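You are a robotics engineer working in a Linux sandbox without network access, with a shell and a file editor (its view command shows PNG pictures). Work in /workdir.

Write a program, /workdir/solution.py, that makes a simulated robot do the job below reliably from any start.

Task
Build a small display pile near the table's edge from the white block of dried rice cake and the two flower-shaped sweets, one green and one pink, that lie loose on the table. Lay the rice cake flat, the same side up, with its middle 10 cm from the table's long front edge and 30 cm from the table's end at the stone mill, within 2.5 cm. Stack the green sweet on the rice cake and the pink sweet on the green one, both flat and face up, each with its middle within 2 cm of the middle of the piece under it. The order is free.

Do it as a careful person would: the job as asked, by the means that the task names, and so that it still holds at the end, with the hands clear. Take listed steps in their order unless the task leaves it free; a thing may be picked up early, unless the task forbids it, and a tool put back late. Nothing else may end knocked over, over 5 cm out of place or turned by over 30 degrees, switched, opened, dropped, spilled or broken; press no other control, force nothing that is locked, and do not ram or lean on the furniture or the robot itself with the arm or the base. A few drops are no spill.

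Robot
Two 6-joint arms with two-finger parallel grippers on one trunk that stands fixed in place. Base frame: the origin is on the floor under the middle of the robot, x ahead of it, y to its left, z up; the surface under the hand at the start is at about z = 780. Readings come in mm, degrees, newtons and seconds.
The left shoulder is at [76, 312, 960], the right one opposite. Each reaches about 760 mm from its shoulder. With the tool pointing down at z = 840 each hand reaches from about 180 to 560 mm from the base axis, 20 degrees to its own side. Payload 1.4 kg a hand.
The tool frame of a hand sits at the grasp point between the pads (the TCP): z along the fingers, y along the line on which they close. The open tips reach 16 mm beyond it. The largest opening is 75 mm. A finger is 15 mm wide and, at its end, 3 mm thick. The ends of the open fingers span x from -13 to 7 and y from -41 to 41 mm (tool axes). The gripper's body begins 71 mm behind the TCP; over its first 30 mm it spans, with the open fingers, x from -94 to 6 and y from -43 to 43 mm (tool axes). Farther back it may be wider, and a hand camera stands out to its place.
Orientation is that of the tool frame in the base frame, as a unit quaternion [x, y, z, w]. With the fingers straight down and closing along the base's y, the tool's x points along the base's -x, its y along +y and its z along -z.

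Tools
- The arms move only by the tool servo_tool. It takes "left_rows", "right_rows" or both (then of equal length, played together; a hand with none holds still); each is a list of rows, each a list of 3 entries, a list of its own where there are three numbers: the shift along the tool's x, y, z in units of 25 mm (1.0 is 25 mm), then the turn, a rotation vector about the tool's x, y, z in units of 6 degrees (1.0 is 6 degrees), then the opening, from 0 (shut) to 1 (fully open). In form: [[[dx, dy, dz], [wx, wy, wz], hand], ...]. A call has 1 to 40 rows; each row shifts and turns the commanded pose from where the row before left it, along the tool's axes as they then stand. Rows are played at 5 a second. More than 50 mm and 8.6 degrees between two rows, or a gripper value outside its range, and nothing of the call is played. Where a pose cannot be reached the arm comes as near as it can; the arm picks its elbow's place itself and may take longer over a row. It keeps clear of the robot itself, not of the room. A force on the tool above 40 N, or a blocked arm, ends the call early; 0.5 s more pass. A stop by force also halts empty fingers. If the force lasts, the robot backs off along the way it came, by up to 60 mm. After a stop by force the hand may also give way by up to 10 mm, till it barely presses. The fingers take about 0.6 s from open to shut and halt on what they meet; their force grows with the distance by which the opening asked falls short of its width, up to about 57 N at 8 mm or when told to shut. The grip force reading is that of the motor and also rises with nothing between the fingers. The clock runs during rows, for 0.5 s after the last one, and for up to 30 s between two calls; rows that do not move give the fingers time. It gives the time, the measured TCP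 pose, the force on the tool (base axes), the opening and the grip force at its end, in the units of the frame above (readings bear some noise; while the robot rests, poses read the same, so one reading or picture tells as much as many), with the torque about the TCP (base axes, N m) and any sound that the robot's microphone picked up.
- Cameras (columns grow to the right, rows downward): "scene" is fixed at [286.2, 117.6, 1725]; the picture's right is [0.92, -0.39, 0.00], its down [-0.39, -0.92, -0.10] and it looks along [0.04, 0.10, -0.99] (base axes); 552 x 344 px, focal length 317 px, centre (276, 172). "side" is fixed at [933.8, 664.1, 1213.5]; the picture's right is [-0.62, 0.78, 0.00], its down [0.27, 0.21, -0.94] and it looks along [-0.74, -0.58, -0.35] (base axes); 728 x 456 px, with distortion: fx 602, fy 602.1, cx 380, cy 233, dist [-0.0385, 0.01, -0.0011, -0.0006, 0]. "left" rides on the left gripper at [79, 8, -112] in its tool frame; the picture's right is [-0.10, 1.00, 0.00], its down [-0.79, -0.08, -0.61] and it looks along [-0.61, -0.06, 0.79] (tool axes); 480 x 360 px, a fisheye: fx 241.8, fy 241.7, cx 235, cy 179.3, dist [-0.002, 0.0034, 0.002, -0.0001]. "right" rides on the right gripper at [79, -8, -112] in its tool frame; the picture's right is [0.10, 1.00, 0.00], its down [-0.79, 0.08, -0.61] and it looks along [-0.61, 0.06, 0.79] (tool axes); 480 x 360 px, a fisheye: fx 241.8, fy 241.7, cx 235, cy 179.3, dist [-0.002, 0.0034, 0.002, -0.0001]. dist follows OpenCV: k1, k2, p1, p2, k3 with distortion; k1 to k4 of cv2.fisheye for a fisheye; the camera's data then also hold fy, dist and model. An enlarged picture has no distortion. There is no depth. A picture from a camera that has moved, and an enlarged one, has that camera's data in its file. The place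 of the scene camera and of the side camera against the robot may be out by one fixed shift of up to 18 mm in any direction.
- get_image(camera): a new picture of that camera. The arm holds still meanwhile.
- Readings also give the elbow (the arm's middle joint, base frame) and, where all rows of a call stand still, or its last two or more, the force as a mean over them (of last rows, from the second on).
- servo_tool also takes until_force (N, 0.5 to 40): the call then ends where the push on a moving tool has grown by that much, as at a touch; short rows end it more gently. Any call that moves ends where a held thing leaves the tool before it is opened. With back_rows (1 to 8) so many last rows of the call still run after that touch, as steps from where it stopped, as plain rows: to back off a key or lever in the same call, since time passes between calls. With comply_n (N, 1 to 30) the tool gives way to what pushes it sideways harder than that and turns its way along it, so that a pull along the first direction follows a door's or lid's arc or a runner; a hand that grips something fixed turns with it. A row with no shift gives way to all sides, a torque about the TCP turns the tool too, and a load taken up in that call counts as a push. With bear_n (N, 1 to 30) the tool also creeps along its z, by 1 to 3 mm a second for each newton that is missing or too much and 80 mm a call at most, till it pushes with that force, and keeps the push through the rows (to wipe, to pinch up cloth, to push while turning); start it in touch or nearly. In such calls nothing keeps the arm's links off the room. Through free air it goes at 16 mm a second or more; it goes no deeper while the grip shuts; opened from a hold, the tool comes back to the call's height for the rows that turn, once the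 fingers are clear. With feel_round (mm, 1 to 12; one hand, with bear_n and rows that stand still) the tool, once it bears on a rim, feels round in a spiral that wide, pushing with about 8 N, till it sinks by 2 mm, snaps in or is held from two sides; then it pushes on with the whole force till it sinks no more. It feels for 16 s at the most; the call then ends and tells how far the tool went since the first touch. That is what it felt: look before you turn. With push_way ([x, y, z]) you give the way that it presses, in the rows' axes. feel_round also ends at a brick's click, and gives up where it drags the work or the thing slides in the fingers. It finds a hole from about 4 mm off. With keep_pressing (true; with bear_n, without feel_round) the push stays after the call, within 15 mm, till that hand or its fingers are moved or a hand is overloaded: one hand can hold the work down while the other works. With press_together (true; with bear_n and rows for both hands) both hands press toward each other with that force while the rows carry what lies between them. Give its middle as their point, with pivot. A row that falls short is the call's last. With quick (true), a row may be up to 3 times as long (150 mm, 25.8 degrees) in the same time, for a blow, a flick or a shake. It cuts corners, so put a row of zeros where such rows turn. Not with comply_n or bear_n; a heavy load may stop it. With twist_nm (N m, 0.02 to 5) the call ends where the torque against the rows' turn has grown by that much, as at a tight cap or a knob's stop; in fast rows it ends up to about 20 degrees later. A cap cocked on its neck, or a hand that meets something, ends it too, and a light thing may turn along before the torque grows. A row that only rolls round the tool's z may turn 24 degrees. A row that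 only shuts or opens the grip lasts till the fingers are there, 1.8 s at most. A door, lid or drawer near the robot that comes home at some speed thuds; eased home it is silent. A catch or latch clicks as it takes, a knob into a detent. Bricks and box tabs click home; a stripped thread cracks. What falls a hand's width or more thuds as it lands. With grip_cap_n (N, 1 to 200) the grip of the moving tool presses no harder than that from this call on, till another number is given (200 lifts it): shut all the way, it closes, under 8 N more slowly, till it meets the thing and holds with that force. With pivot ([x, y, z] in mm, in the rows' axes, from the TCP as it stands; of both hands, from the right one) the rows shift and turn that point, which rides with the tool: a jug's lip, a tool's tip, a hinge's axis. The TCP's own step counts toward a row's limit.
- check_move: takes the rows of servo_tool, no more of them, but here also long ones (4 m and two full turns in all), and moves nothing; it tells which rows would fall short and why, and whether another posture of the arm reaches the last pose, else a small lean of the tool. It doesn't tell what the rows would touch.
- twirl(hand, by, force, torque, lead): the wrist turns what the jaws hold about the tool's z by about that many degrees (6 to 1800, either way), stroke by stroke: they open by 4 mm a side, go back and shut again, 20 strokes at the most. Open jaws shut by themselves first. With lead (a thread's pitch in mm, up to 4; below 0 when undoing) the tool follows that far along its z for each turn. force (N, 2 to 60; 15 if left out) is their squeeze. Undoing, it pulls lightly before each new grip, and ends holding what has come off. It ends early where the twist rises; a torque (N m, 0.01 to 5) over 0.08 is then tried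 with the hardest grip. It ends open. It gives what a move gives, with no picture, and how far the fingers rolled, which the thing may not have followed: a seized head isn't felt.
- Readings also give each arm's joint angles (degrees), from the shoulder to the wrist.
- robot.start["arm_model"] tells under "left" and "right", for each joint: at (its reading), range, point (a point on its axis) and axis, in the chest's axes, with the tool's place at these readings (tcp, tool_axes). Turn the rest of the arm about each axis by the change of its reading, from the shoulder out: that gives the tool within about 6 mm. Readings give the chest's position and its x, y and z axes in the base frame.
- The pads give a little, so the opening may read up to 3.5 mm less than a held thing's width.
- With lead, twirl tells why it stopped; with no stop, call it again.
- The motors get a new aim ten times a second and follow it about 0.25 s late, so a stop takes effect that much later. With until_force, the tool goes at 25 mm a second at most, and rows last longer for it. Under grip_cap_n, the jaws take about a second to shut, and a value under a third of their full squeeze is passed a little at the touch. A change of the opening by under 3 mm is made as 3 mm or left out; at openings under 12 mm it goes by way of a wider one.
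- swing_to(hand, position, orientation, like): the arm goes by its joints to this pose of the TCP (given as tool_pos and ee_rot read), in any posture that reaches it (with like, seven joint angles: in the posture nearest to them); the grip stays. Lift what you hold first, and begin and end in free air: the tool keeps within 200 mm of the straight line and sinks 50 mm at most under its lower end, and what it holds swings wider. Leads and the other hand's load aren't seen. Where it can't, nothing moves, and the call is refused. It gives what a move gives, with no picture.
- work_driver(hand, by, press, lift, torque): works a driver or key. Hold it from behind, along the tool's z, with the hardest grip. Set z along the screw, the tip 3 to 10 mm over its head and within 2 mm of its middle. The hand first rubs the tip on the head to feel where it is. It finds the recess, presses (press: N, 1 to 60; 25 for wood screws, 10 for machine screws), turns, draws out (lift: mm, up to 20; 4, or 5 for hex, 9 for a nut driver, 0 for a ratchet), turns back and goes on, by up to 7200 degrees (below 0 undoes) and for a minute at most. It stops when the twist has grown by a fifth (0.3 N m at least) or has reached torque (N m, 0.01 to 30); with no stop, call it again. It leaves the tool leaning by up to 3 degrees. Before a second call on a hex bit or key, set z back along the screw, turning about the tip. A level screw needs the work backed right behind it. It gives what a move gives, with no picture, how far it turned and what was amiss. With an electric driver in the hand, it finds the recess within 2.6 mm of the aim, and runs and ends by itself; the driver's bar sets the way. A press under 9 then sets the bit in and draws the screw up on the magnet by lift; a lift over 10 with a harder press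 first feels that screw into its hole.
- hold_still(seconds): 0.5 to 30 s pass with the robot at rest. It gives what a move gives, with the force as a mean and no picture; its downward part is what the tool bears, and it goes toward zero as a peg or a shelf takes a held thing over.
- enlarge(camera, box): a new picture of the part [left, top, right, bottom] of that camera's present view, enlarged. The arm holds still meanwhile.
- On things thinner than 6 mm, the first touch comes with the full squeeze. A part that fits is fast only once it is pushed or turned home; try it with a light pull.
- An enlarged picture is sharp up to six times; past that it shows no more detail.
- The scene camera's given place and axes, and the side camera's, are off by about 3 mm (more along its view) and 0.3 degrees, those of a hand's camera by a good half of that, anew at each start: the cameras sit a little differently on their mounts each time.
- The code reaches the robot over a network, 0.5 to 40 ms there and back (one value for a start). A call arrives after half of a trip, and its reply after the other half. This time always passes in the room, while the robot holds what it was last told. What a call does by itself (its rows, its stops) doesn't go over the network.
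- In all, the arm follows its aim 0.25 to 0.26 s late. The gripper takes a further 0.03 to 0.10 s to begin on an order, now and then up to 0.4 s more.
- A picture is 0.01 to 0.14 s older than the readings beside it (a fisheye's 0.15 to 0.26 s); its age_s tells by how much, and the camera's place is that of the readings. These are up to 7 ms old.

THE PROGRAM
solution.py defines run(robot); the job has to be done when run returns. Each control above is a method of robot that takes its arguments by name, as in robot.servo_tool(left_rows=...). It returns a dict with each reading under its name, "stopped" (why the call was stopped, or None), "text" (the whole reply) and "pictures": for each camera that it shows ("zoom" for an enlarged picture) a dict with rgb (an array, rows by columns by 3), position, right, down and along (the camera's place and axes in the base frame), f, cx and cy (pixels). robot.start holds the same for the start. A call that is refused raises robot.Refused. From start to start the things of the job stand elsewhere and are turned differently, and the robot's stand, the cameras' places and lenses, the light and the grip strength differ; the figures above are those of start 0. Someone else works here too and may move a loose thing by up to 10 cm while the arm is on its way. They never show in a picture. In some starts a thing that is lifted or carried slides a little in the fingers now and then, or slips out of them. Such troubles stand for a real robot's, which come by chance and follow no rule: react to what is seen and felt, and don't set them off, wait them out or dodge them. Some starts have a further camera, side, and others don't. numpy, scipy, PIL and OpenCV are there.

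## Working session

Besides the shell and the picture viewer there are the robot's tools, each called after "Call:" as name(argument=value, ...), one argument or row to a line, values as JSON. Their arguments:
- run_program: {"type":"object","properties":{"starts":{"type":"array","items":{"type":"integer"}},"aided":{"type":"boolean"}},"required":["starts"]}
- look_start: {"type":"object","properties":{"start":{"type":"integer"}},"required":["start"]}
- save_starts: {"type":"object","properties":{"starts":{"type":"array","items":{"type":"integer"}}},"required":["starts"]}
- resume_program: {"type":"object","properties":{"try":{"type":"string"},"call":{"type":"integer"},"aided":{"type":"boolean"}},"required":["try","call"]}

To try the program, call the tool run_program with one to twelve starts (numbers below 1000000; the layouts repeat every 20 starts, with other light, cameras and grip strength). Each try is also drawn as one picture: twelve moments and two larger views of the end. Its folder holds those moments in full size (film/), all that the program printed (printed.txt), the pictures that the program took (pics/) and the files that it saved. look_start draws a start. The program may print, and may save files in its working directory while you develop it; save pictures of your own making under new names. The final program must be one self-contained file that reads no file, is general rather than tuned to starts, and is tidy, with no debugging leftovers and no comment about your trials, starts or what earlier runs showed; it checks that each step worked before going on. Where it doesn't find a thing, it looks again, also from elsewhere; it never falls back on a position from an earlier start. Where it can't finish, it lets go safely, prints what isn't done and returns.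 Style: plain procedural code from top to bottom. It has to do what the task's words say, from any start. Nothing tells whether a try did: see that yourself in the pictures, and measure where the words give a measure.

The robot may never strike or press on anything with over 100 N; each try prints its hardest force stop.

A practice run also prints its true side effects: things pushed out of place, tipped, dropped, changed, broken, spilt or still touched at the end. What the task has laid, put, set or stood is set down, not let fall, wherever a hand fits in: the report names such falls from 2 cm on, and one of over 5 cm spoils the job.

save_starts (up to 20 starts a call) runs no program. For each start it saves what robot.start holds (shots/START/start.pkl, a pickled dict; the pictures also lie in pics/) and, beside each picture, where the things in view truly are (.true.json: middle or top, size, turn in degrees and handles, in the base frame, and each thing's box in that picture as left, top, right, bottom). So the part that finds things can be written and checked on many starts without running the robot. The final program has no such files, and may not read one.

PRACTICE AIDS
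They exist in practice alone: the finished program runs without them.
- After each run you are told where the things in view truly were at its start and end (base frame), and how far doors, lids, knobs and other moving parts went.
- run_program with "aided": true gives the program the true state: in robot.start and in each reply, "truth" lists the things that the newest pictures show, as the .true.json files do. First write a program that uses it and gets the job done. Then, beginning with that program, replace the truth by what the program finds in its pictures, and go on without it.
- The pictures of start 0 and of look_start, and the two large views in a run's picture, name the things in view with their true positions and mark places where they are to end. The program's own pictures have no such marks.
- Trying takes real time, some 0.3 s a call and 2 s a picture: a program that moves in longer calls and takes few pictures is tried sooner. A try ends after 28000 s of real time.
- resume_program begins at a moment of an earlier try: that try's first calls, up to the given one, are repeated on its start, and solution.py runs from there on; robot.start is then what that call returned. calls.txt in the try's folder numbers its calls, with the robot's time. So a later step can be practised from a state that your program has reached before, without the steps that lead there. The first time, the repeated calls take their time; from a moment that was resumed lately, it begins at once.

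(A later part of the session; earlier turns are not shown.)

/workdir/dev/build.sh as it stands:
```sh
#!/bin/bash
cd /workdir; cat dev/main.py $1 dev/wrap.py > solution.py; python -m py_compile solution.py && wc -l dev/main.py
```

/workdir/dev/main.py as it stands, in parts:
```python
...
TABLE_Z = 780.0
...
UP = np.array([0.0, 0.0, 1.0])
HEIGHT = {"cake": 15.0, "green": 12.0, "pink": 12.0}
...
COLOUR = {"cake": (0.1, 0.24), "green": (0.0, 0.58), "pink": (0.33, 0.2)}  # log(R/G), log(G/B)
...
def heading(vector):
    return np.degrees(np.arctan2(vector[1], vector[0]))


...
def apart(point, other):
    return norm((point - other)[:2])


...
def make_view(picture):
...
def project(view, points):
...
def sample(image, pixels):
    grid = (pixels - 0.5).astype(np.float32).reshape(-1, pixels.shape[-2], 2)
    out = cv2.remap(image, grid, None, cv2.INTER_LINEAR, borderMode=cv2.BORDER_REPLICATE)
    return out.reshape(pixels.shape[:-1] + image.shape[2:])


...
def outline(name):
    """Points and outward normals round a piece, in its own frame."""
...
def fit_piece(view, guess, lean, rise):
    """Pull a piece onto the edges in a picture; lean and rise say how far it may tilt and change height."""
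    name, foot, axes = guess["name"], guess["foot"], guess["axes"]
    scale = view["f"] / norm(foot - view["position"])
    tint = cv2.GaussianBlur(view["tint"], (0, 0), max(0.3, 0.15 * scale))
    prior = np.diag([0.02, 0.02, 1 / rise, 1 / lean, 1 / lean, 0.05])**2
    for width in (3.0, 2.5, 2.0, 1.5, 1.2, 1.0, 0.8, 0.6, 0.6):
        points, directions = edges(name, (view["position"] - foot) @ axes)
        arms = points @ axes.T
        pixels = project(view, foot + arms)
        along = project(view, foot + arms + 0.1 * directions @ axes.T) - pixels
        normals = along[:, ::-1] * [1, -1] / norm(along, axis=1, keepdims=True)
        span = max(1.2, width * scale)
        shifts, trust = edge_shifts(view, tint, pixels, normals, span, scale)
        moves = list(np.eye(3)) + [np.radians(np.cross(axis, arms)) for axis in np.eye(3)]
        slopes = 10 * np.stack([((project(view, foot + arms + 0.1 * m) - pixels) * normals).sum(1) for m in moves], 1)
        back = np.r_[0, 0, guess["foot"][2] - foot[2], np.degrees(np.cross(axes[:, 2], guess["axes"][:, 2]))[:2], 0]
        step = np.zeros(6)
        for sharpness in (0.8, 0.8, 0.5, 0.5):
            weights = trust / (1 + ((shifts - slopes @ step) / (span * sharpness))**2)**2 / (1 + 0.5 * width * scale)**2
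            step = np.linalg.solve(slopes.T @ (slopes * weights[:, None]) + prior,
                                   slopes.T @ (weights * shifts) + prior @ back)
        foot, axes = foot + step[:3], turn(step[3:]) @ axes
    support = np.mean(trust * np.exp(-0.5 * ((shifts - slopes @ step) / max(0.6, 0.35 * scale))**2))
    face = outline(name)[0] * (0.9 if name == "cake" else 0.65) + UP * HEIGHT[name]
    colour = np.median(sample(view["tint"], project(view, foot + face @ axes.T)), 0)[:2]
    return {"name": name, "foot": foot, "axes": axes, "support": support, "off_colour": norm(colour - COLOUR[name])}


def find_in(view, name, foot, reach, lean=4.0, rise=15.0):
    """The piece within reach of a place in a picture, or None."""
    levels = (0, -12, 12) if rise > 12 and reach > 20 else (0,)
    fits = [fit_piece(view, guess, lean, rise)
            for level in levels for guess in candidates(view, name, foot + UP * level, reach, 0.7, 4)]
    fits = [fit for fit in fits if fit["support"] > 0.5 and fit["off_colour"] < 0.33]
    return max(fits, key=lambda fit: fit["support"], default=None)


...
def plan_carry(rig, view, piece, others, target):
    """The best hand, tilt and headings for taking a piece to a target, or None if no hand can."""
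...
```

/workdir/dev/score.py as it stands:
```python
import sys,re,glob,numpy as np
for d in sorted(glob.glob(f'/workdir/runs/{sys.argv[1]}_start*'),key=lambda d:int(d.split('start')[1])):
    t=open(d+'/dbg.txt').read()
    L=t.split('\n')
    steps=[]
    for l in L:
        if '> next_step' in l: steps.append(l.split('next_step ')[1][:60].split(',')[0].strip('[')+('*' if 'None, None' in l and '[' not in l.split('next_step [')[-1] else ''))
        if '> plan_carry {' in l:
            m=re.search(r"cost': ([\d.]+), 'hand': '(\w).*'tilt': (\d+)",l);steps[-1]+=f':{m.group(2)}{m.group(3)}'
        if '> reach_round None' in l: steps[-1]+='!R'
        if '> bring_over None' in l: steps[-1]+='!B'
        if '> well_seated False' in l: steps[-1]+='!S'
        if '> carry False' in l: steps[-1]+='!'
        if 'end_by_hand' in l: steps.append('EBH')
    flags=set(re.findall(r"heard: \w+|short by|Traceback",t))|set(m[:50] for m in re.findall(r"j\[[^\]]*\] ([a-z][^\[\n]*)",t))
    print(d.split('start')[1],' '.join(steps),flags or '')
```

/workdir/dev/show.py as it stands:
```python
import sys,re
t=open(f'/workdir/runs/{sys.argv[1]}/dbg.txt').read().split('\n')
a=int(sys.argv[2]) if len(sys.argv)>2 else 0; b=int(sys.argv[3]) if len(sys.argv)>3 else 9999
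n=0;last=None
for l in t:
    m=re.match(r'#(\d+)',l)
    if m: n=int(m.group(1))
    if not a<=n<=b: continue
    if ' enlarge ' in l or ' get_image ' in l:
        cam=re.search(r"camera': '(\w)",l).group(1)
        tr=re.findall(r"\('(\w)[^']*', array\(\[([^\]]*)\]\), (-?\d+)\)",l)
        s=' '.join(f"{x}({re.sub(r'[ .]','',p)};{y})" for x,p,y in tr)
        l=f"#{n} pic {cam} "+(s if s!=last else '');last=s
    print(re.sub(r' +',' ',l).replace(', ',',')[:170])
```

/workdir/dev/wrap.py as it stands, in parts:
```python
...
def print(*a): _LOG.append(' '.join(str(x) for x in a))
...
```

```bash
cd /workdir; cat dev/t6.py | head -40
```

```text
import sys;sys.path.insert(0,'/workdir/dev')
from main import *
import pickle,time,json,types
np.set_printoptions(suppress=True,linewidth=200,precision=1)
for s in range(20):
    st=pickle.load(open(f'/workdir/shots/{s}/start.pkl','rb'))
    T=json.load(open(f'/workdir/shots/{s}/pics/000_scene.true.json'))['things']
    T0=[t for t in T if 'cake' in t['name'] or 'sweet' in t['name']]
    strip=[t for t in T if 'strip' in t['name']][0]['top'];goal=np.array([strip[0]-40,strip[1]-450,780.])
    rig={'robot':types.SimpleNamespace(start=st)};v=make_view(st['pictures']['scene'])
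    P={n:dict(name=n,foot=np.r_[t['centre'][:2],780.],axes=turn(UP*t['yaw'])) for n,t in zip(HEIGHT,T0)}
    r=f'{s} goal {goal[:2]}';t0=time.time()
    for n,z in zip(P,(0,15,27)):
        p=plan_carry(rig,v,P[n],[q for k,q in P.items() if k!=n],goal+UP*z)
        r+=f" | {P[n]['foot'][:2].round()} "+(f"{p['hand'][0]} c{p['cost']:.1f} t{p['tilt']} y{p['yaw']:.0f}>{p['place_yaw']:.0f} w{grip_width(P[n],pointing(p['yaw'],0)):.0f}" if p else 'NONE')
    print(r,round(time.time()-t0,1))
```

```bash
cd /workdir; python - <<'E'
p='dev/main.py'; s=open(p).read()
old=s[s.index('    face = outline(name)[0] * (0.9'):s.index('def find_in(')]
new='''    face = outline(name)[0] * (0.9 if name == "cake" else 0.65)
    colour, middle = (np.median(sample(view["tint"], project(view, foot + (ring + UP * HEIGHT[name]) @ axes.T)), 0)[:2]
                      for ring in (face, face / 6))
    return {"name": name, "foot": foot, "axes": axes, "support": support,
            "off_colour": norm(colour - COLOUR[name]), "dotted": norm(middle - colour) > 0.1}


'''
s=s.replace(old,new)
open(p,'w').write(s)
E
cat > dev/t10.py <<'E'
import sys;sys.path.insert(0,'/workdir/dev')
from main import *
import pickle,time,json,types
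st=pickle.load(open(f'/workdir/shots/0/start.pkl','rb'))
print(st['arm_model']['left']['range'])
rig={'robot':types.SimpleNamespace(start=st,check_move=lambda **k:{}),'failed':{n:[] for n in HEIGHT},'read':st}
v=make_view(st['pictures']['scene'])
import main; main.crowding_cost=lambda *a:0
for goal in ([420,-120,795.],[320,-170,795.]):
  print(goal)
  for x in range(680,200,-40):
    r=f'{x}: '
    for y in range(320,-281,-75):
        P=dict(name='green',foot=np.array([x,y,780.]),axes=np.eye(3))
        p=plan_carry(rig,v,P,[],np.array(goal)); tag=''
        if not p or p['cost']>14:
            q=plan_carry(rig,v,P,[],np.array([goal[0],0,780.]))
            if q and (not p or q['cost']<p['cost']-6): p=q;tag='*'
        r+=f"{p['hand'][0]}{p['tilt']:2d}/{p['cost']:2.0f}{tag:1s} " if p else '  --    '
    print(r)
E
time python dev/t10.py
```

```text
[[-148.0, 173.0], [-88.0, 118.0], [0.0, 0.0], [2.0, 175.0], [-88.0, 88.0], [2.0, 178.0], [-118.0, 118.0]]
[420, -120, 795.0]
680: l38/14  l45/15  l45/16    --      --      --    r45/19  r45/15  r38/14  
640: l30/ 8  l30/ 9  l38/ 9  l38/15  l45/19  r45/15  r38/10  r38/ 9  r30/ 7  
600: l30/ 4  l30/ 4  l30/ 4  l30/ 8  l38/10  r38/ 9  r30/ 5  r30/ 4  r22/ 3  
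560: l30/ 4  l30/ 4  l30/ 4  l30/ 4  l30/ 5  r30/ 4  r22/ 2  r22/ 1  r15/ 1  
520: l30/ 4  l30/ 4  l30/ 4  l30/ 4  r30/ 4  r22/ 1  r15/ 0  r15/ 0  r15/ 0  
480: l30/ 4  l30/ 4  l30/ 4  l30/ 4  r22/ 1  r15/ 0  r15/ 0  r15/ 0  r15/ 0  
440: l30/ 4  l30/ 4  l30/ 4  r30/ 4  r15/ 1  r15/ 0  r15/ 0  r15/ 0  r15/ 0  
400: l30/ 4  l30/ 4  l30/ 4  r22/ 1  r15/ 0  r15/ 0  r15/ 0  r15/ 0  r15/ 0  
360: l30/ 5  l30/ 4  r30/ 4  r15/ 1  r15/ 0  r15/ 0  r15/ 0  r15/ 0  r15/ 0  
320: l30/ 6  l30/ 6  r22/ 3  r15/ 0  r15/ 0  r15/ 0  r15/ 0  r15/ 0  r15/ 0  
280: l30/ 7  l30/ 8  r22/ 1  r15/ 0  r15/ 0  r15/ 0  r15/ 0  r15/ 0  r15/ 1  
240: l30/11  r30/ 5  r22/ 1  r15/ 0  r15/ 0  r15/ 0  r15/ 0  r 5/ 2  r 5/ 3  
[320, -170, 795.0]
680: l38/15  l45/15  l45/16    --      --      --    r45/20* r45/15* r38/18  
640: l30/ 8  l30/ 9  l38/ 9  l38/15  l45/19  r45/15* r38/14  r30/12  r30/ 8  
600: l30/ 4  l30/ 4  l30/ 4  l30/ 8  l38/10  r38/12  r30/ 5  r30/ 4  r22/ 3  
560: l22/ 3  l22/ 3  l22/ 4  l30/ 4  l30/ 6  r30/ 4  r22/ 2  r22/ 1  r15/ 1  
520: l22/ 3  l22/ 3  l22/ 4  l22/ 4  r30/ 4  r22/ 1  r15/ 0  r15/ 0  r15/ 0  
480: l22/ 3  l22/ 3  l22/ 4  l22/ 4  r22/ 1  r15/ 0  r15/ 0  r15/ 0  r15/ 0  
440: l22/ 3  l22/ 3  l22/ 4  l22/ 3  r15/ 1  r15/ 0  r15/ 0  r15/ 0  r15/ 0  
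400: l22/ 3  l22/ 4  l22/ 4  r22/ 1  r15/ 0  r15/ 0  r15/ 0  r15/ 0  r15/ 0  
360: l22/ 3  l22/ 4  l22/ 4  r15/ 1  r15/ 0  r15/ 0  r15/ 0  r15/ 0  r15/ 0  
320: l22/ 4  l22/ 4  r22/ 3  r15/ 0  r15/ 0  r15/ 0  r15/ 0  r15/ 0  r15/ 0  
280: l22/ 6  l22/ 6  r22/ 1  r15/ 0  r15/ 0  r15/ 0  r15/ 0  r15/ 0  r15/ 1  
240: l22/11  r30/ 5  r22/ 1  r15/ 0  r15/ 0  r15/ 0  r15/ 0  r 5/ 2  r 5/ 3  
real	0m56.501s
user	0m56.434s
sys	0m0.064s
```

```bash
cd /workdir; cat > dev/p_far.py <<'E'


_next, _search = next_step, search
_state = {'n': 0, 'blind': {'cake', 'green', 'pink'}}
def next_step(rig, pieces, goal):
    front, y = goal[0] - 100, goal[1]
    variant = int(rig['robot'].start['right_tool_pos'][0] * 10) % 2
    todo = [[('green', [front + 305, y + 110]), ('pink', [front + 22, y - 150]), ('cake', [front + 200, y + 390])],
            [('cake', [front + 285, y + 110]), ('pink', [front + 22, y + 380]), ('green', [front + 260, y - 110])]][variant]
    while _state['n'] < 3:
        name, xy = todo[_state['n']]
        if name in pieces and apart(pieces[name]['foot'], np.r_[xy, 780]) < 30 or len(rig['failed'][name]) > 2:
            _state['n'] += 1; rig['failed'][name].clear()
            continue
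        return name, np.r_[xy, TABLE_Z], None
    step = _next(rig, pieces, goal)
    if step and step[0] in _state['blind'] and step[0] != 'cake':
        _state['blind'].discard(step[0]); pieces.pop(step[0], None)
    return step
def search(rig, camera, view, name):
    if camera == 'scene' and name == 'cake' and _state['n'] == 2 and 'cake' in _state['blind']:
        _state['blind'].discard('cake'); return None
    return _search(rig, camera, view, name)
E
dev/build.sh dev/p_far.py
```

```text
782 dev/main.py
```

Call:
run_program(
  starts=[29,56,63,72],
  aided=true,
)

```text
start 29: the program ran to its end; ended at 1220 s after 1152 calls; force stops 3, the hardest at 40 N; side effects: none; picture: runs/009_start29/film.png
truly, at the start (base frame, mm): dried rice cake middle [391.0, 187.0, 787.0], turned 42.0 degrees; table front strip top [460.0, 330.0, 780.0], turned -90.0 degrees; pressed sugar sweet middle [550.0, 99.0, 786.0], turned -121.0 degrees; pressed sugar sweet middle [366.0, 88.0, 786.0], turned 117.0 degrees; teaspoon middle [615.0, 130.0, 787.0], turned -84.0 degrees; wooden paddle middle [625.0, 332.0, 784.0], turned -86.0 degrees; tin lid middle [680.0, -120.0, 859.0], turned -98.0 degrees; soybean tin middle [680.0, -120.0, 822.0], turned -98.0 degrees; kitchen timer dial middle [710.0, 240.0, 828.0], turned to 0.0 degrees (shut 0.0, open 355.0); kitchen timer middle [710.0, 240.0, 797.0], turned -90.0 degrees; tin lid middle [705.0, 410.0, 859.0], turned -98.0 degrees; tin lid middle [680.0, -330.0, 859.0], turned -98.0 degrees; matcha tin middle [705.0, 410.0, 822.0], turned -98.0 degrees; soybean flour tin middle [680.0, -330.0, 822.0], turned -98.0 degrees
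truly, at the end (base frame, mm): dried rice cake middle [419.0, -117.0, 787.0], turned 13.0 degrees; table front strip top [460.0, 330.0, 780.0], turned -90.0 degrees; pressed sugar sweet middle [421.0, -115.0, 801.0], turned -129.0 degrees; pressed sugar sweet middle [421.0, -113.0, 814.0], turned 129.0 degrees; kitchen scale tare button middle [682.0, 510.0, 799.0], slid to -0.0 (shut 0.0, open 2.0)
truly, parts that move: kitchen timer dial turns from 0 (shut) to 355 (open) degrees: 0 at the start, 0 to 0 on the way, 0 at the end; induction plate heat dial turns from 210 (shut) to 0 (open) degrees: 210 at the start, 210 to 210 on the way, 210 at the end; kitchen scale tare button slides from 0 (shut) to 2 (open) mm: -0 at the start, -0 to -0 on the way, -0 at the end; mill runner stone turns from 0 (shut) to 360 (open) degrees: 0 at the start, 0 to 0 on the way, 0 at the end
1759 lines; The pile is built.

start 56: the program ran to its end; ended at 1253 s after 1043 calls; force stops 0; side effects: none; picture: runs/009_start56/film.png
truly, at the start (base frame, mm): dried rice cake middle [403.0, 211.0, 787.0], turned 133.0 degrees; table front strip top [460.0, 330.0, 780.0], turned -90.0 degrees; pressed sugar sweet middle [472.0, 80.0, 786.0], turned 56.0 degrees; pressed sugar sweet middle [415.0, 99.0, 786.0], turned -119.0 degrees; teaspoon middle [615.0, 130.0, 787.0], turned -84.0 degrees; wooden paddle middle [625.0, 332.0, 784.0], turned -86.0 degrees; kitchen timer dial middle [710.0, 240.0, 828.0], turned to 0.0 degrees (shut 0.0, open 355.0); kitchen timer middle [710.0, 240.0, 797.0], turned -90.0 degrees; tin lid middle [680.0, -120.0, 859.0], turned -98.0 degrees; tin lid middle [705.0, 410.0, 859.0], turned -98.0 degrees; soybean tin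 middle [680.0, -120.0, 822.0], turned -98.0 degrees; matcha tin middle [705.0, 410.0, 822.0], turned -98.0 degrees
truly, at the end (base frame, mm): dried rice cake middle [403.0, 211.0, 787.0], turned 133.0 degrees; table front strip top [460.0, 330.0, 780.0], turned -90.0 degrees; pressed sugar sweet middle [380.0, -4.0, 786.0], turned -119.0 degrees; pressed sugar sweet middle [415.0, 99.0, 786.0], turned -119.0 degrees
truly, parts that move: kitchen timer dial turns from 0 (shut) to 355 (open) degrees: 0 at the start, 0 to 0 on the way, 0 at the end; kitchen scale tare button slides from 0 (shut) to 2 (open) mm: -0 at the start, -0 to -0 on the way, -0 at the end; induction plate heat dial turns from 210 (shut) to 0 (open) degrees: 210 at the start, 210 to 210 on the way, 210 at the end
1468 lines; The pile isn't finished: the pieces didn't stay where they were put

start 63: the program ran to its end; ended at 1120 s after 960 calls; force stops 0; side effects: none; picture: runs/009_start63/film.png
truly, at the start (base frame, mm): dried rice cake middle [521.0, 207.0, 787.0], turned -140.0 degrees; table front strip top [460.0, 380.0, 780.0], turned -90.0 degrees; pressed sugar sweet middle [552.0, 53.0, 786.0], turned -15.0 degrees; pressed sugar sweet middle [340.0, 149.0, 786.0], turned -179.0 degrees; tin lid middle [680.0, -70.0, 859.0], turned -98.0 degrees; teaspoon middle [615.0, 180.0, 787.0], turned -84.0 degrees; soybean tin middle [680.0, -70.0, 822.0], turned -98.0 degrees
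truly, at the end (base frame, mm): dried rice cake middle [521.0, 207.0, 787.0], turned -140.0 degrees; table front strip top [460.0, 380.0, 780.0], turned -90.0 degrees; pressed sugar sweet middle [374.0, 29.0, 786.0], turned -54.0 degrees; pressed sugar sweet middle [340.0, 149.0, 786.0], turned -179.0 degrees
truly, parts that move: kitchen timer dial turns from 0 (shut) to 355 (open) degrees: 0 at the start, 0 to 0 on the way, 0 at the end; induction plate heat dial turns from 210 (shut) to 0 (open) degrees: 210 at the start, 210 to 210 on the way, 210 at the end
1367 lines; The pile isn't finished: the pieces didn't stay where they were put

start 72: the program ran to its end; ended at 324 s after 266 calls; force stops 0; side effects: none; picture: runs/009_start72/film.png
truly, at the start (base frame, mm): dried rice cake middle [419.0, 202.0, 787.0], turned -102.0 degrees; table front strip top [410.0, 330.0, 780.0], turned -90.0 degrees; pressed sugar sweet middle [533.0, 2.0, 786.0], turned 68.0 degrees; pressed sugar sweet middle [386.0, 6.0, 786.0], turned -39.0 degrees; teaspoon middle [565.0, 130.0, 787.0], turned -84.0 degrees; tin lid middle [630.0, -120.0, 859.0], turned -98.0 degrees; wooden paddle middle [575.0, 332.0, 784.0], turned -86.0 degrees; soybean tin middle [630.0, -120.0, 822.0], turned -98.0 degrees; kitchen timer dial middle [660.0, 240.0, 828.0], turned to 0.0 degrees (shut 0.0, open 355.0); kitchen timer middle [660.0, 240.0, 797.0], turned -90.0 degrees; tin lid middle [630.0, -330.0, 859.0], turned -98.0 degrees; soybean flour tin middle [630.0, -330.0, 822.0], turned -98.0 degrees
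truly, at the end (base frame, mm): dried rice cake middle [378.0, -116.0, 787.0], turned -52.0 degrees; table front strip top [410.0, 330.0, 780.0], turned -90.0 degrees; pressed sugar sweet middle [378.0, -115.0, 801.0], turned 54.0 degrees; pressed sugar sweet middle [378.0, -114.0, 814.0], turned -57.0 degrees; kitchen scale tare button middle [632.0, 510.0, 799.0], slid to -0.0 (shut 0.0, open 2.0); tin lid middle [655.0, 410.0, 859.0], turned -98.0 degrees; wooden paddle middle [575.0, 332.0, 784.0], turned -86.0 degrees; tin lid middle [630.0, -330.0, 859.0], turned -98.0 degrees; matcha tin middle [655.0, 410.0, 822.0], turned -98.0 degrees; soybean flour tin middle [630.0, -330.0, 822.0], turned -98.0 degrees
truly, parts that move: kitchen timer dial turns from 0 (shut) to 355 (open) degrees: 0 at the start, 0 to 0 on the way, 0 at the end; kitchen scale tare button slides from 0 (shut) to 2 (open) mm: -0 at the start, -0 to -0 on the way, -0 at the end; induction plate heat dial turns from 210 (shut) to 0 (open) degrees: 210 at the start, 210 to 210 on the way, 210 at the end
394 lines; The pile is built.
```

```bash
cd /workdir; python dev/score.py 009; python dev/show.py 009_start56 0 75 | grep "plan_carry\|next_step\|free_spot" | head; grep -n "stopped in" runs/009_start29/dbg.txt | cut -c1-260
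```

```text
29 EBH cake:r38 pink:l15 green:r45:l22!R! green:r45:l15 green:r22 green:r22 green:r22 green:r22 green:r22 green:r22 green:r22 green:r22 green:r22 green:l45!R! green:l38!R! cake:r38!R! cake:r38!R! cake:r38:r38!R! cake:r38:r38 green:l45:l45!R! green:l38:l38!R! green:r22 pink:l30 None {'stopped in row 3 (right hand): the force on the to', 'stopped in row 2 (right hand): the force on the to', 'short by'}
56 EBH green:r45:l15!R! green:r45:l22 green:r45:r22 green:r45:r22 green:r45:r22 green:r45:r22 green:r45:r22 green:r45:r22 green:r45:r22 green:r45:r22 green:r45:r22 green:r45:r22 green:r45:r22 green:r45:r22 green:r45:r22 green:r45:r22 green:r45:r22 green:r45:r22 green:r45:r22 green:r45:r22 green:r45:r22 green:r45:r22 green:r45:r22 green:r45:r22 
63 green:l45:l30!R! green:l45:l22 green:l45:r22 green:l45:r22 green:l45:r22 green:l45:r22 green:l45:r22 green:l45:r22 green:l45:r22 green:l45:r22!R! green:l45:l15 green:l45:l15 green:l45:l15 green:l45:l15 green:l45:l15 green:l45:l15 green:l45:l15 green:l45:l15 green:l45:l15 green:l45:l15 green:l45:l15 green:l45:l15 green:l45:l15 green:l45:l15!B! {'stopped in row 3 (left hand): the held thing left '}
72 green:r38 pink:r15 cake:l15 cake:l22!B! cake:l22 green:r38 pink:r15 None {'stopped in row 14 (left hand): the held thing left'}
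 > next_step [green,[637. -2.7 780. ],None]
 > plan_carry {'cost': 19.7,'hand': 'right','tilt': 45.0,'yaw': 55.8,'place_yaw': 27.3}
 > free_spot [387. 0. 780.]
 > plan_carry {'cost': 0.5,'hand': 'left','tilt': 15.0,'yaw': -16.2,'place_yaw': -21.3}
 > next_step [green,[637. -2.7 780. ],None]
 > plan_carry {'cost': 22.2,'hand': 'right','tilt': 45.0,'yaw': 22.8,'place_yaw': 27.3}
 > free_spot [387. 0. 780.]
 > plan_carry {'cost': 5.2,'hand': 'left','tilt': 22.0,'yaw': -13.2,'place_yaw': -21.3}
1305:#874 t932.1 r rows3 [600.3  -7.2 796.4] F[-0.4, 0.3, 0.7] w62.9 g0.0 j[29, 63, 0, 56, 22, 92, 4] stopped in row 2 (right hand): the force on the tool passed its limit at 40 N (the readings are from after the stop); the commanded pose is now the measured o
1345:#898 t954.0 r rows3 [599.8  -7.6 796.4] F[0.6, -0.8, 1.0] w63.2 g0.2 j[29, 62, 0, 58, 20, 92, 4] stopped in row 3 (right hand): the force on the tool passed its limit at 40 N (the readings are from after the stop); the commanded pose is now the measured o
1394:#927 t979.6 r rows3 [603.3  -6.9 796.7] F[-0.7, 0.2, 1.7] w62.9 g0.0 j[29, 62, 0, 60, 17, 94, 4] stopped in row 3 (right hand): the force on the tool passed its limit at 40 N (the readings are from after the stop); the commanded pose is now the measured o
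```

```bash
cd /workdir; python dev/show.py 009_start29 858 876; python dev/show.py 009_start29 | grep -B12 "reach_round None" | grep -v "check_move" | cut -c1-125 | sed -n '14,42p'
```

```text
#858 pic s d(606,-8,787;27) p(581,-233,786;-141) p(344,262,786;145)
 > find_in None
#859 pic s 
 > find_in None
#860 pic s 
 > find_in None
#861 pic s 
 > find_in None
#862 pic s 
 > find_in None
#863 pic s 
 > find_in None
 > next_step [cake,[ 411. -128.3 780. ],None]
#864 check_move {'right_rows': [[[3.2938569019445474,9.419887340459933,1.5382551333298462],[-2.056324195606291,-2.6833126342841376,-5.80996323589594],1.0],[[-1.9177839765
 > plan_carry {'cost': 9.4,'hand': 'right','tilt': 38.0,'yaw': 27.0,'place_yaw': 13.0}
#865 t923.8 r rows14 [494.1 -72.3 925.7] F[-5.4,-3.4,-1.8] w62.9 g0.1 j[27,25,0,92,26,89,0] 
#866 t924.9 r rows3 [535. -52.6 869. ] F[-3.8,-3.1,0.5] w62.9 g0.0 j[28,38,0,84,20,90,0] 
#867 pic r 
 > find_in cake [602. -9.7 782.6] up[ 0.1 -0.6] yaw25 s0.77 c0.03
#868 t927.7 r rows7 [583.7 -17.2 845.9] F[-6.2,-4.8,-0.7] w62.9 g0.0 j[29,53,0,64,24,92,3] 
#869 pic r 
 > find_in cake [604.2 -5.7 781.4] up[ 0.1 -1. ] yaw25 s0.74 c0.03
#870 t929.2 r rows4 [597. -9.2 816.4] F[-7.1,-3.6,0.2] w62.9 g0.0 j[29,61,0,56,24,92,3] 
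#871 pic r 
 > find_in cake [605.5 -6.7 781.8] up[ 1.2 -1. ] yaw25 s0.67 c0.03
#872 t931.0 r rows5 [597.3 -9.1 802.1] F[-7.6,-3.3,0.8] w62.9 g0.1 j[28,64,0,53,26,91,3] 
#873 pic r 
 > find_in cake [612.1 -5.9 782.1] up[-6.3 -1.6] yaw21 s0.63 c0.04
#874 t932.1 r rows3 [600.3 -7.2 796.4] F[-0.4,0.3,0.7] w62.9 g0.0 j[29,63,0,56,22,92,4] stopped in row 2 (right hand): the force on the tool passed its limit at 40 N (the
 > reach_round None
 > carry False
#875 t933.4 r rows4 [598.9 -8.4 841.5] F[-1.3,-0.2,-1.9] w62.9 g0.0 j[29,60,0,50,31,92,4] 
#876 t934.3 r rows2 [598.2 -8.5 850.4] F[0.4,0.0,-2.0] w62.9 g0.1 j[29,60,0,49,34,92,4] 
 > find_in green [648.5 75.5 752.3] up[ 6.3 -3.3] yaw34 s0.51 c0.32
#824 t885.7 l rows10 [ 280.7 517.7 1000.3] F[-3.8,-3.9,-2.9] w75.1 g0.0 j[-44,18,0,79,83,90,1] 
 > search_by_hand green [648.5 75.5 780. ] up[0. 0.] yaw34 s0.51 c0.32
 > plan_carry None
 > free_spot [366. 0. 780.]
 > plan_carry {'cost': 16.9,'hand': 'left','tilt': 45.0,'yaw': -37.6,'place_yaw': -22.2}
#826 t889.6 l rows13 [512.6 125.5 924.3] F[-4.7,2.3,-0.8] w53.9 g0.0 j[21,20,0,103,13,89,1] 
#827 t890.9 l rows4 [580.2 129. 871.2] F[-6.4,0.7,-0.1] w53.9 g0.1 j[15,38,0,88,11,75,-17] 
#828 pic l 
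 > find_in None
 > reach_round None
--
#847 pic r 
 > find_in green [634.3 70.9 767. ] up[ 8. -1.7] yaw21 s0.51 c0.33
#848 t907.4 r rows10 [ 278.8 -518.7 1003.8] F[-3.5,3.2,-3.0] w75.1 g0.0 j[-45,18,0,78,83,90,0] 
 > search_by_hand green [634.3 70.9 780. ] up[0. 0.] yaw21 s0.51 c0.33
 > plan_carry None
 > free_spot [366. 0. 780.]
 > plan_carry {'cost': 16.7,'hand': 'left','tilt': 38.0,'yaw': -15.0,'place_yaw': -22.2}
#850 t911.4 l rows14 [521.3 113.8 920.7] F[-4.8,2.0,0.0] w53.9 g0.1 j[22,27,0,90,26,90,1] 
#851 t912.5 l rows3 [568.4 90.7 869.7] F[-5.7,3.1,0.2] w53.9 g0.1 j[23,42,0,78,22,95,6] 
#852 pic l 
 > find_in None
 > reach_round None
--
#867 pic r 
 > find_in cake [602. -9.7 782.6] up[ 0.1 -0.6] yaw25 s0.77 c0.03
#868 t927.7 r rows7 [583.7 -17.2 845.9] F[-6.2,-4.8,-0.7] w62.9 g0.0 j[29,53,0,64,24,92,3] 
#869 pic r 
```

```bash
cd /workdir; cat > dev/t11.py <<'E'
import sys,glob;sys.path.insert(0,'/workdir/dev')
from main import *
import pickle
np.set_printoptions(suppress=True,precision=2)
R={}
for d in sorted(glob.glob('/workdir/runs/00[678]_start*')):
    for e in pickle.load(open(d+'/fits.pkl','rb')):
        o=e['out']
        if e['fn']!='find_in' or not o: continue
        far=norm(np.array(e['view']['position'])-o['foot'])
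        R.setdefault((o['name'],'scene' if far>600 else 'hand%d'%e['args'][2]),[]).append((o['support'],o['off_colour'],o['foot'][2]-e['args'][1][2]))
for k,v in sorted(R.items()):
    v=np.array(v); print(k,len(v),'sup',np.percentile(v[:,0],[0,2,10,50]),'col',np.percentile(v[:,1],[50,90,98,100]),'dz',v[:,2].min().round(),v[:,2].max().round())
E
python dev/t11.py; ls runs/009_start29/pics | sed -n '1,3p'; ls runs/009_start29/pics | wc -l;  ls runs/009_start29/pics | grep scene | tail -30 | tr '\n' ' '
```

```text
('cake', 'hand12') 37 sup [0.58 0.61 0.67 0.71] col [0.06 0.13 0.2  0.22] dz -2.0 5.0
('cake', 'hand14') 177 sup [0.55 0.69 0.74 0.8 ] col [0.06 0.14 0.22 0.3 ] dz -17.0 5.0
('cake', 'hand25') 1 sup [0.81 0.81 0.81 0.81] col [0.04 0.04 0.04 0.04] dz 10.0 10.0
('cake', 'hand40') 37 sup [0.71 0.71 0.74 0.78] col [0.05 0.14 0.19 0.2 ] dz -5.0 8.0
('cake', 'hand55') 49 sup [0.76 0.76 0.8  0.84] col [0.04 0.08 0.12 0.18] dz -8.0 16.0
('cake', 'hand60') 24 sup [0.71 0.74 0.79 0.84] col [0.06 0.1  0.11 0.11] dz -13.0 18.0
('cake', 'scene') 151 sup [0.56 0.63 0.67 0.8 ] col [0.05 0.14 0.16 0.16] dz -0.0 0.0
('green', 'hand12') 21 sup [0.52 0.52 0.61 0.66] col [0.11 0.16 0.2  0.22] dz -1.0 2.0
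('green', 'hand14') 203 sup [0.67 0.69 0.73 0.78] col [0.11 0.16 0.19 0.21] dz -3.0 5.0
('green', 'hand40') 27 sup [0.69 0.7  0.71 0.77] col [0.09 0.16 0.17 0.18] dz -6.0 2.0
('green', 'hand55') 44 sup [0.74 0.75 0.83 0.87] col [0.1  0.13 0.16 0.19] dz -9.0 14.0
('green', 'hand60') 24 sup [0.84 0.84 0.85 0.86] col [0.07 0.12 0.12 0.12] dz -21.0 14.0
('green', 'scene') 125 sup [0.7  0.73 0.78 0.9 ] col [0.07 0.1  0.11 0.11] dz -0.0 15.0
('pink', 'hand14') 142 sup [0.56 0.62 0.66 0.79] col [0.11 0.21 0.25 0.31] dz -3.0 3.0
('pink', 'hand55') 32 sup [0.71 0.73 0.76 0.91] col [0.06 0.2  0.22 0.23] dz -8.0 15.0
('pink', 'hand60') 24 sup [0.85 0.86 0.86 0.88] col [0.03 0.06 0.06 0.06] dz -10.0 13.0
('pink', 'scene') 152 sup [0.56 0.59 0.65 0.93] col [0.04 0.09 0.13 0.19] dz -0.0 27.0
000_left.json
000_left.png
000_right.json
1022
200_scene.json 200_scene.png 246_scene.json 246_scene.png 312_scene.json 312_scene.png 391_scene.json 391_scene.png 470_scene.json 470_scene.png 548_scene.json 548_scene.png 627_scene.json 627_scene.png 700_scene.json 700_scene.png 775_scene.json 775_scene.png 852_scene.json 852_scene.png 882_scene.json 882_scene.png 906_scene.json 906_scene.png 930_scene.json 930_scene.png 954_scene.json 954_scene.png 983_scene.json 983_scene.png 
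```

View /workdir/runs/009_start29/pics/852_scene.png

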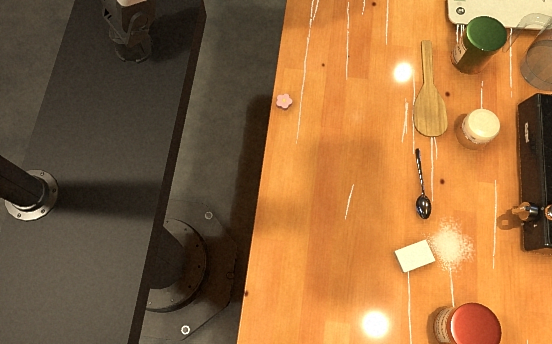

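Call:
save_starts(
  starts=[200,201,202,203,204,205,206,207,208,209,210,211,212,213,214,215,216,217,218,219],
)

```text
shots/200: start.pkl, pics/000_scene.true.json, pics/000_right.true.json, pics/000_left.true.json, pics/000_side.true.json
shots/201: start.pkl, pics/000_scene.true.json, pics/000_right.true.json, pics/000_left.true.json, pics/000_side.true.json
shots/202: start.pkl, pics/000_scene.true.json, pics/000_right.true.json, pics/000_left.true.json, pics/000_side.true.json
shots/203: start.pkl, pics/000_scene.true.json, pics/000_right.true.json, pics/000_left.true.json, pics/000_side.true.json
shots/204: start.pkl, pics/000_scene.true.json, pics/000_right.true.json, pics/000_left.true.json, pics/000_side.true.json
shots/205: start.pkl, pics/000_scene.true.json, pics/000_right.true.json, pics/000_left.true.json, pics/000_side.true.json
shots/206: start.pkl, pics/000_scene.true.json, pics/000_right.true.json, pics/000_left.true.json, pics/000_side.true.json
shots/207: start.pkl, pics/000_scene.true.json, pics/000_right.true.json, pics/000_left.true.json, pics/000_side.true.json
shots/208: start.pkl, pics/000_scene.true.json, pics/000_right.true.json, pics/000_left.true.json, pics/000_side.true.json
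shots/209: start.pkl, pics/000_scene.true.json, pics/000_right.true.json, pics/000_left.true.json, pics/000_side.true.json
shots/210: start.pkl, pics/000_scene.true.json, pics/000_right.true.json, pics/000_left.true.json, pics/000_side.true.json
shots/211: start.pkl, pics/000_scene.true.json, pics/000_right.true.json, pics/000_left.true.json, pics/000_side.true.json
shots/212: start.pkl, pics/000_scene.true.json, pics/000_right.true.json, pics/000_left.true.json, pics/000_side.true.json
shots/213: start.pkl, pics/000_scene.true.json, pics/000_right.true.json, pics/000_left.true.json, pics/000_side.true.json
shots/214: start.pkl, pics/000_scene.true.json, pics/000_right.true.json, pics/000_left.true.json, pics/000_side.true.json
shots/215: start.pkl, pics/000_scene.true.json, pics/000_right.true.json, pics/000_left.true.json, pics/000_side.true.json
shots/216: start.pkl, pics/000_scene.true.json, pics/000_right.true.json, pics/000_left.true.json, pics/000_side.true.json
shots/217: start.pkl, pics/000_scene.true.json, pics/000_right.true.json, pics/000_left.true.json, pics/000_side.true.json
shots/218: start.pkl, pics/000_scene.true.json, pics/000_right.true.json, pics/000_left.true.json, pics/000_side.true.json
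shots/219: start.pkl, pics/000_scene.true.json, pics/000_right.true.json, pics/000_left.true.json, pics/000_side.true.json
```

Call:
save_starts(
  starts=[220,221,222,223,224,225,226,227,228,229,230,231,232,233,234,235,236,237,238,239],
)

```text
shots/220: start.pkl, pics/000_scene.true.json, pics/000_right.true.json, pics/000_left.true.json, pics/000_side.true.json
shots/221: start.pkl, pics/000_scene.true.json, pics/000_right.true.json, pics/000_left.true.json, pics/000_side.true.json
shots/222: start.pkl, pics/000_scene.true.json, pics/000_right.true.json, pics/000_left.true.json, pics/000_side.true.json
shots/223: start.pkl, pics/000_scene.true.json, pics/000_right.true.json, pics/000_left.true.json, pics/000_side.true.json
shots/224: start.pkl, pics/000_scene.true.json, pics/000_right.true.json, pics/000_left.true.json, pics/000_side.true.json
shots/225: start.pkl, pics/000_scene.true.json, pics/000_right.true.json, pics/000_left.true.json, pics/000_side.true.json
shots/226: start.pkl, pics/000_scene.true.json, pics/000_right.true.json, pics/000_left.true.json, pics/000_side.true.json
shots/227: start.pkl, pics/000_scene.true.json, pics/000_right.true.json, pics/000_left.true.json, pics/000_side.true.json
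shots/228: start.pkl, pics/000_scene.true.json, pics/000_right.true.json, pics/000_left.true.json, pics/000_side.true.json
shots/229: start.pkl, pics/000_scene.true.json, pics/000_right.true.json, pics/000_left.true.json, pics/000_side.true.json
shots/230: start.pkl, pics/000_scene.true.json, pics/000_right.true.json, pics/000_left.true.json, pics/000_side.true.json
shots/231: start.pkl, pics/000_scene.true.json, pics/000_right.true.json, pics/000_left.true.json, pics/000_side.true.json
shots/232: start.pkl, pics/000_scene.true.json, pics/000_right.true.json, pics/000_left.true.json, pics/000_side.true.json
shots/233: start.pkl, pics/000_scene.true.json, pics/000_right.true.json, pics/000_left.true.json, pics/000_side.true.json
shots/234: start.pkl, pics/000_scene.true.json, pics/000_right.true.json, pics/000_left.true.json, pics/000_side.true.json
shots/235: start.pkl, pics/000_scene.true.json, pics/000_right.true.json, pics/000_left.true.json, pics/000_side.true.json
shots/236: start.pkl, pics/000_scene.true.json, pics/000_right.true.json, pics/000_left.true.json, pics/000_side.true.json
shots/237: start.pkl, pics/000_scene.true.json, pics/000_right.true.json, pics/000_left.true.json, pics/000_side.true.json
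shots/238: start.pkl, pics/000_scene.true.json, pics/000_right.true.json, pics/000_left.true.json, pics/000_side.true.json
shots/239: start.pkl, pics/000_scene.true.json, pics/000_right.true.json, pics/000_left.true.json, pics/000_side.true.json
```

Call:
save_starts(
  starts=[240,241,242,243,244,245,246,247,248,249,250,251,252,253,254,255,256,257,258,259],
)

```text
shots/240: start.pkl, pics/000_scene.true.json, pics/000_right.true.json, pics/000_left.true.json, pics/000_side.true.json
shots/241: start.pkl, pics/000_scene.true.json, pics/000_right.true.json, pics/000_left.true.json, pics/000_side.true.json
shots/242: start.pkl, pics/000_scene.true.json, pics/000_right.true.json, pics/000_left.true.json, pics/000_side.true.json
shots/243: start.pkl, pics/000_scene.true.json, pics/000_right.true.json, pics/000_left.true.json, pics/000_side.true.json
shots/244: start.pkl, pics/000_scene.true.json, pics/000_right.true.json, pics/000_left.true.json, pics/000_side.true.json
shots/245: start.pkl, pics/000_scene.true.json, pics/000_right.true.json, pics/000_left.true.json, pics/000_side.true.json
shots/246: start.pkl, pics/000_scene.true.json, pics/000_right.true.json, pics/000_left.true.json, pics/000_side.true.json
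shots/247: start.pkl, pics/000_scene.true.json, pics/000_right.true.json, pics/000_left.true.json, pics/000_side.true.json
shots/248: start.pkl, pics/000_scene.true.json, pics/000_right.true.json, pics/000_left.true.json, pics/000_side.true.json
shots/249: start.pkl, pics/000_scene.true.json, pics/000_right.true.json, pics/000_left.true.json, pics/000_side.true.json
shots/250: start.pkl, pics/000_scene.true.json, pics/000_right.true.json, pics/000_left.true.json, pics/000_side.true.json
shots/251: start.pkl, pics/000_scene.true.json, pics/000_right.true.json, pics/000_left.true.json, pics/000_side.true.json
shots/252: start.pkl, pics/000_scene.true.json, pics/000_right.true.json, pics/000_left.true.json, pics/000_side.true.json
shots/253: start.pkl, pics/000_scene.true.json, pics/000_right.true.json, pics/000_left.true.json, pics/000_side.true.json
shots/254: start.pkl, pics/000_scene.true.json, pics/000_right.true.json, pics/000_left.true.json, pics/000_side.true.json
shots/255: start.pkl, pics/000_scene.true.json, pics/000_right.true.json, pics/000_left.true.json, pics/000_side.true.json
shots/256: start.pkl, pics/000_scene.true.json, pics/000_right.true.json, pics/000_left.true.json, pics/000_side.true.json
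shots/257: start.pkl, pics/000_scene.true.json, pics/000_right.true.json, pics/000_left.true.json, pics/000_side.true.json
shots/258: start.pkl, pics/000_scene.true.json, pics/000_right.true.json, pics/000_left.true.json, pics/000_side.true.json
shots/259: start.pkl, pics/000_scene.true.json, pics/000_right.true.json, pics/000_left.true.json, pics/000_side.true.json
```

Call:
save_starts(
  starts=[260,261,262,263,264,265,266,267,268,269,270,271,272,273,274,275,276,277,278,279],
)

```text
shots/260: start.pkl, pics/000_scene.true.json, pics/000_right.true.json, pics/000_left.true.json, pics/000_side.true.json
shots/261: start.pkl, pics/000_scene.true.json, pics/000_right.true.json, pics/000_left.true.json, pics/000_side.true.json
shots/262: start.pkl, pics/000_scene.true.json, pics/000_right.true.json, pics/000_left.true.json, pics/000_side.true.json
shots/263: start.pkl, pics/000_scene.true.json, pics/000_right.true.json, pics/000_left.true.json, pics/000_side.true.json
shots/264: start.pkl, pics/000_scene.true.json, pics/000_right.true.json, pics/000_left.true.json, pics/000_side.true.json
shots/265: start.pkl, pics/000_scene.true.json, pics/000_right.true.json, pics/000_left.true.json, pics/000_side.true.json
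shots/266: start.pkl, pics/000_scene.true.json, pics/000_right.true.json, pics/000_left.true.json, pics/000_side.true.json
shots/267: start.pkl, pics/000_scene.true.json, pics/000_right.true.json, pics/000_left.true.json, pics/000_side.true.json
shots/268: start.pkl, pics/000_scene.true.json, pics/000_right.true.json, pics/000_left.true.json, pics/000_side.true.json
shots/269: start.pkl, pics/000_scene.true.json, pics/000_right.true.json, pics/000_left.true.json, pics/000_side.true.json
shots/270: start.pkl, pics/000_scene.true.json, pics/000_right.true.json, pics/000_left.true.json, pics/000_side.true.json
shots/271: start.pkl, pics/000_scene.true.json, pics/000_right.true.json, pics/000_left.true.json, pics/000_side.true.json
shots/272: start.pkl, pics/000_scene.true.json, pics/000_right.true.json, pics/000_left.true.json, pics/000_side.true.json
shots/273: start.pkl, pics/000_scene.true.json, pics/000_right.true.json, pics/000_left.true.json, pics/000_side.true.json
shots/274: start.pkl, pics/000_scene.true.json, pics/000_right.true.json, pics/000_left.true.json, pics/000_side.true.json
shots/275: start.pkl, pics/000_scene.true.json, pics/000_right.true.json, pics/000_left.true.json, pics/000_side.true.json
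shots/276: start.pkl, pics/000_scene.true.json, pics/000_right.true.json, pics/000_left.true.json, pics/000_side.true.json
shots/277: start.pkl, pics/000_scene.true.json, pics/000_right.true.json, pics/000_left.true.json, pics/000_side.true.json
shots/278: start.pkl, pics/000_scene.true.json, pics/000_right.true.json, pics/000_left.true.json, pics/000_side.true.json
shots/279: start.pkl, pics/000_scene.true.json, pics/000_right.true.json, pics/000_left.true.json, pics/000_side.true.json
```

```bash
cd /workdir; cat > dev/t12.py <<'E'
import sys,glob,json;sys.path.insert(0,'/workdir/dev')
from main import *
import pickle
np.set_printoptions(suppress=True,precision=0,linewidth=200)
rows=[]
for d in sorted(glob.glob('/workdir/shots/*'),key=lambda d:int(d.split('/')[-1])):
    s=int(d.split('/')[-1]); st=pickle.load(open(d+'/start.pkl','rb'))
    T=[t for f in glob.glob(d+'/pics/*.true.json') for t in json.load(open(f))['things']]
    strip=[t for t in T if 'strip' in t['name']][0]['top'];goal=np.array([strip[0]-40,strip[1]-450,780.])
    v=make_view(st['pictures']['scene']); size=np.array(v['rgb'].shape[1::-1])
    def margin(p):
        u=project(v,p); return min(u.min(),(size-u).min())*norm(p-v['position'])/v['f']
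    P=[np.array(t['centre']) for t in T if 'cake' in t['name'] or 'sweet' in t['name']]
    rows.append((margin(goal+UP*20),s,min(margin(p) for p in P),*v['position'],v['f'],*size,heading(v['axes'][:,0]),'side' in st['pictures']))
rows=np.array(sorted(rows)); print(rows[:14]); print(np.percentile(rows,[0,10,50,90,100],axis=0))
E
python dev/t12.py
```

```text
[[  47.  249.  129.  567. -158. 1586.  473.  552.  344.   42.    1.]
 [  51.  218.  170.  486. -122. 1573.  473.  552.  344.   45.    1.]
 [  51.  256.  189.  430. -170. 1606.  467.  552.  344.   38.    1.]
 [  60.  216.  240.  437. -163. 1607.  473.  552.  344.   21.    1.]
 [  79.  236.  240.  414.  -75. 1630.  473.  552.  344.   24.    1.]
 [  79.  228.  160.  260. -165. 1593.  473.  552.  344.    8.    1.]
 [  88.  243.  145.  477. -136. 1618.  473.  552.  344.   26.    1.]
 [ 105.    9.   91.  565.  -52. 1608.  444.  552.  344.   62.    1.]
 [ 105.  263.  183.  442. -157. 1617.  473.  552.  344.   20.    1.]
 [ 106.   10.  227.  206. -222. 1584.  473.  552.  344.    3.    1.]
 [ 118.   18.   82.  531.   16. 1575.  449.  552.  344.   84.    1.]
 [ 119.  209.  232.  305.  -33. 1648.  473.  552.  344.  -17.    1.]
 [ 144.  258.  191.  252.  -26. 1633.  463.  552.  344.    7.    1.]
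 [ 153.  276.  229.  154.  133. 1617.  473.  552.  344. -138.    1.]]
[[  47.    0.   54.  -38. -260. 1391.  305.  552.  344. -178.    1.]
 [ 117.   10.   93.   53. -162. 1583.  369.  552.  344. -136.    1.]
 [ 270.  230.  227.  200.  -16. 1618.  445.  552.  344.  -52.    1.]
 [ 366.  269.  307.  565.  139. 1930.  473.  552.  344.   99.    1.]
 [ 437.  279.  405.  814.  390. 2283.  473.  552.  344.  157.    1.]]
```

Call:
save_starts(
  starts=[309,329,349,369,389,409,429,449,469,489,316,336,356,376,396,416,436,456,476,496],
)

```text
shots/309: start.pkl, pics/000_scene.true.json, pics/000_right.true.json, pics/000_left.true.json, pics/000_side.true.json
shots/329: start.pkl, pics/000_scene.true.json, pics/000_right.true.json, pics/000_left.true.json, pics/000_side.true.json
shots/349: start.pkl, pics/000_scene.true.json, pics/000_right.true.json, pics/000_left.true.json, pics/000_side.true.json
shots/369: start.pkl, pics/000_scene.true.json, pics/000_right.true.json, pics/000_left.true.json, pics/000_side.true.json
shots/389: start.pkl, pics/000_scene.true.json, pics/000_right.true.json, pics/000_left.true.json, pics/000_side.true.json
shots/409: start.pkl, pics/000_scene.true.json, pics/000_right.true.json, pics/000_left.true.json, pics/000_side.true.json
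shots/429: start.pkl, pics/000_scene.true.json, pics/000_right.true.json, pics/000_left.true.json, pics/000_side.true.json
shots/449: start.pkl, pics/000_scene.true.json, pics/000_right.true.json, pics/000_left.true.json, pics/000_side.true.json
shots/469: start.pkl, pics/000_scene.true.json, pics/000_right.true.json, pics/000_left.true.json, pics/000_side.true.json
shots/489: start.pkl, pics/000_scene.true.json, pics/000_right.true.json, pics/000_left.true.json, pics/000_side.true.json
shots/316: start.pkl, pics/000_scene.true.json, pics/000_right.true.json, pics/000_left.true.json, pics/000_side.true.json
shots/336: start.pkl, pics/000_scene.true.json, pics/000_right.true.json, pics/000_left.true.json, pics/000_side.true.json
shots/356: start.pkl, pics/000_scene.true.json, pics/000_right.true.json, pics/000_left.true.json, pics/000_side.true.json
shots/376: start.pkl, pics/000_scene.true.json, pics/000_right.true.json, pics/000_left.true.json, pics/000_side.true.json
shots/396: start.pkl, pics/000_scene.true.json, pics/000_right.true.json, pics/000_left.true.json, pics/000_side.true.json
shots/416: start.pkl, pics/000_scene.true.json, pics/000_right.true.json, pics/000_left.true.json, pics/000_side.true.json
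shots/436: start.pkl, pics/000_scene.true.json, pics/000_right.true.json, pics/000_left.true.json, pics/000_side.true.json
shots/456: start.pkl, pics/000_scene.true.json, pics/000_right.true.json, pics/000_left.true.json, pics/000_side.true.json
shots/476: start.pkl, pics/000_scene.true.json, pics/000_right.true.json, pics/000_left.true.json, pics/000_side.true.json
shots/496: start.pkl, pics/000_scene.true.json, pics/000_right.true.json, pics/000_left.true.json, pics/000_side.true.json
```

Call:
save_starts(
  starts=[318,338,358,378,398,418,438,458,478,498,516,536,556,576,596,616,636,656,676,696],
)

```text
shots/318: start.pkl, pics/000_scene.true.json, pics/000_right.true.json, pics/000_left.true.json, pics/000_side.true.json
shots/338: start.pkl, pics/000_scene.true.json, pics/000_right.true.json, pics/000_left.true.json, pics/000_side.true.json
shots/358: start.pkl, pics/000_scene.true.json, pics/000_right.true.json, pics/000_left.true.json, pics/000_side.true.json
shots/378: start.pkl, pics/000_scene.true.json, pics/000_right.true.json, pics/000_left.true.json, pics/000_side.true.json
shots/398: start.pkl, pics/000_scene.true.json, pics/000_right.true.json, pics/000_left.true.json, pics/000_side.true.json
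shots/418: start.pkl, pics/000_scene.true.json, pics/000_right.true.json, pics/000_left.true.json, pics/000_side.true.json
shots/438: start.pkl, pics/000_scene.true.json, pics/000_right.true.json, pics/000_left.true.json, pics/000_side.true.json
shots/458: start.pkl, pics/000_scene.true.json, pics/000_right.true.json, pics/000_left.true.json, pics/000_side.true.json
shots/478: start.pkl, pics/000_scene.true.json, pics/000_right.true.json, pics/000_left.true.json, pics/000_side.true.json
shots/498: start.pkl, pics/000_scene.true.json, pics/000_right.true.json, pics/000_left.true.json, pics/000_side.true.json
shots/516: start.pkl, pics/000_scene.true.json, pics/000_right.true.json, pics/000_left.true.json, pics/000_side.true.json
shots/536: start.pkl, pics/000_scene.true.json, pics/000_right.true.json, pics/000_left.true.json, pics/000_side.true.json
shots/556: start.pkl, pics/000_scene.true.json, pics/000_right.true.json, pics/000_left.true.json, pics/000_side.true.json
shots/576: start.pkl, pics/000_scene.true.json, pics/000_right.true.json, pics/000_left.true.json, pics/000_side.true.json
shots/596: start.pkl, pics/000_scene.true.json, pics/000_right.true.json, pics/000_left.true.json, pics/000_side.true.json
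shots/616: start.pkl, pics/000_scene.true.json, pics/000_right.true.json, pics/000_left.true.json, pics/000_side.true.json
shots/636: start.pkl, pics/000_scene.true.json, pics/000_right.true.json, pics/000_left.true.json, pics/000_side.true.json
shots/656: start.pkl, pics/000_scene.true.json, pics/000_right.true.json, pics/000_left.true.json, pics/000_side.true.json
shots/676: start.pkl, pics/000_scene.true.json, pics/000_right.true.json, pics/000_left.true.json, pics/000_side.true.json
shots/696: start.pkl, pics/000_scene.true.json, pics/000_right.true.json, pics/000_left.true.json, pics/000_side.true.json
```

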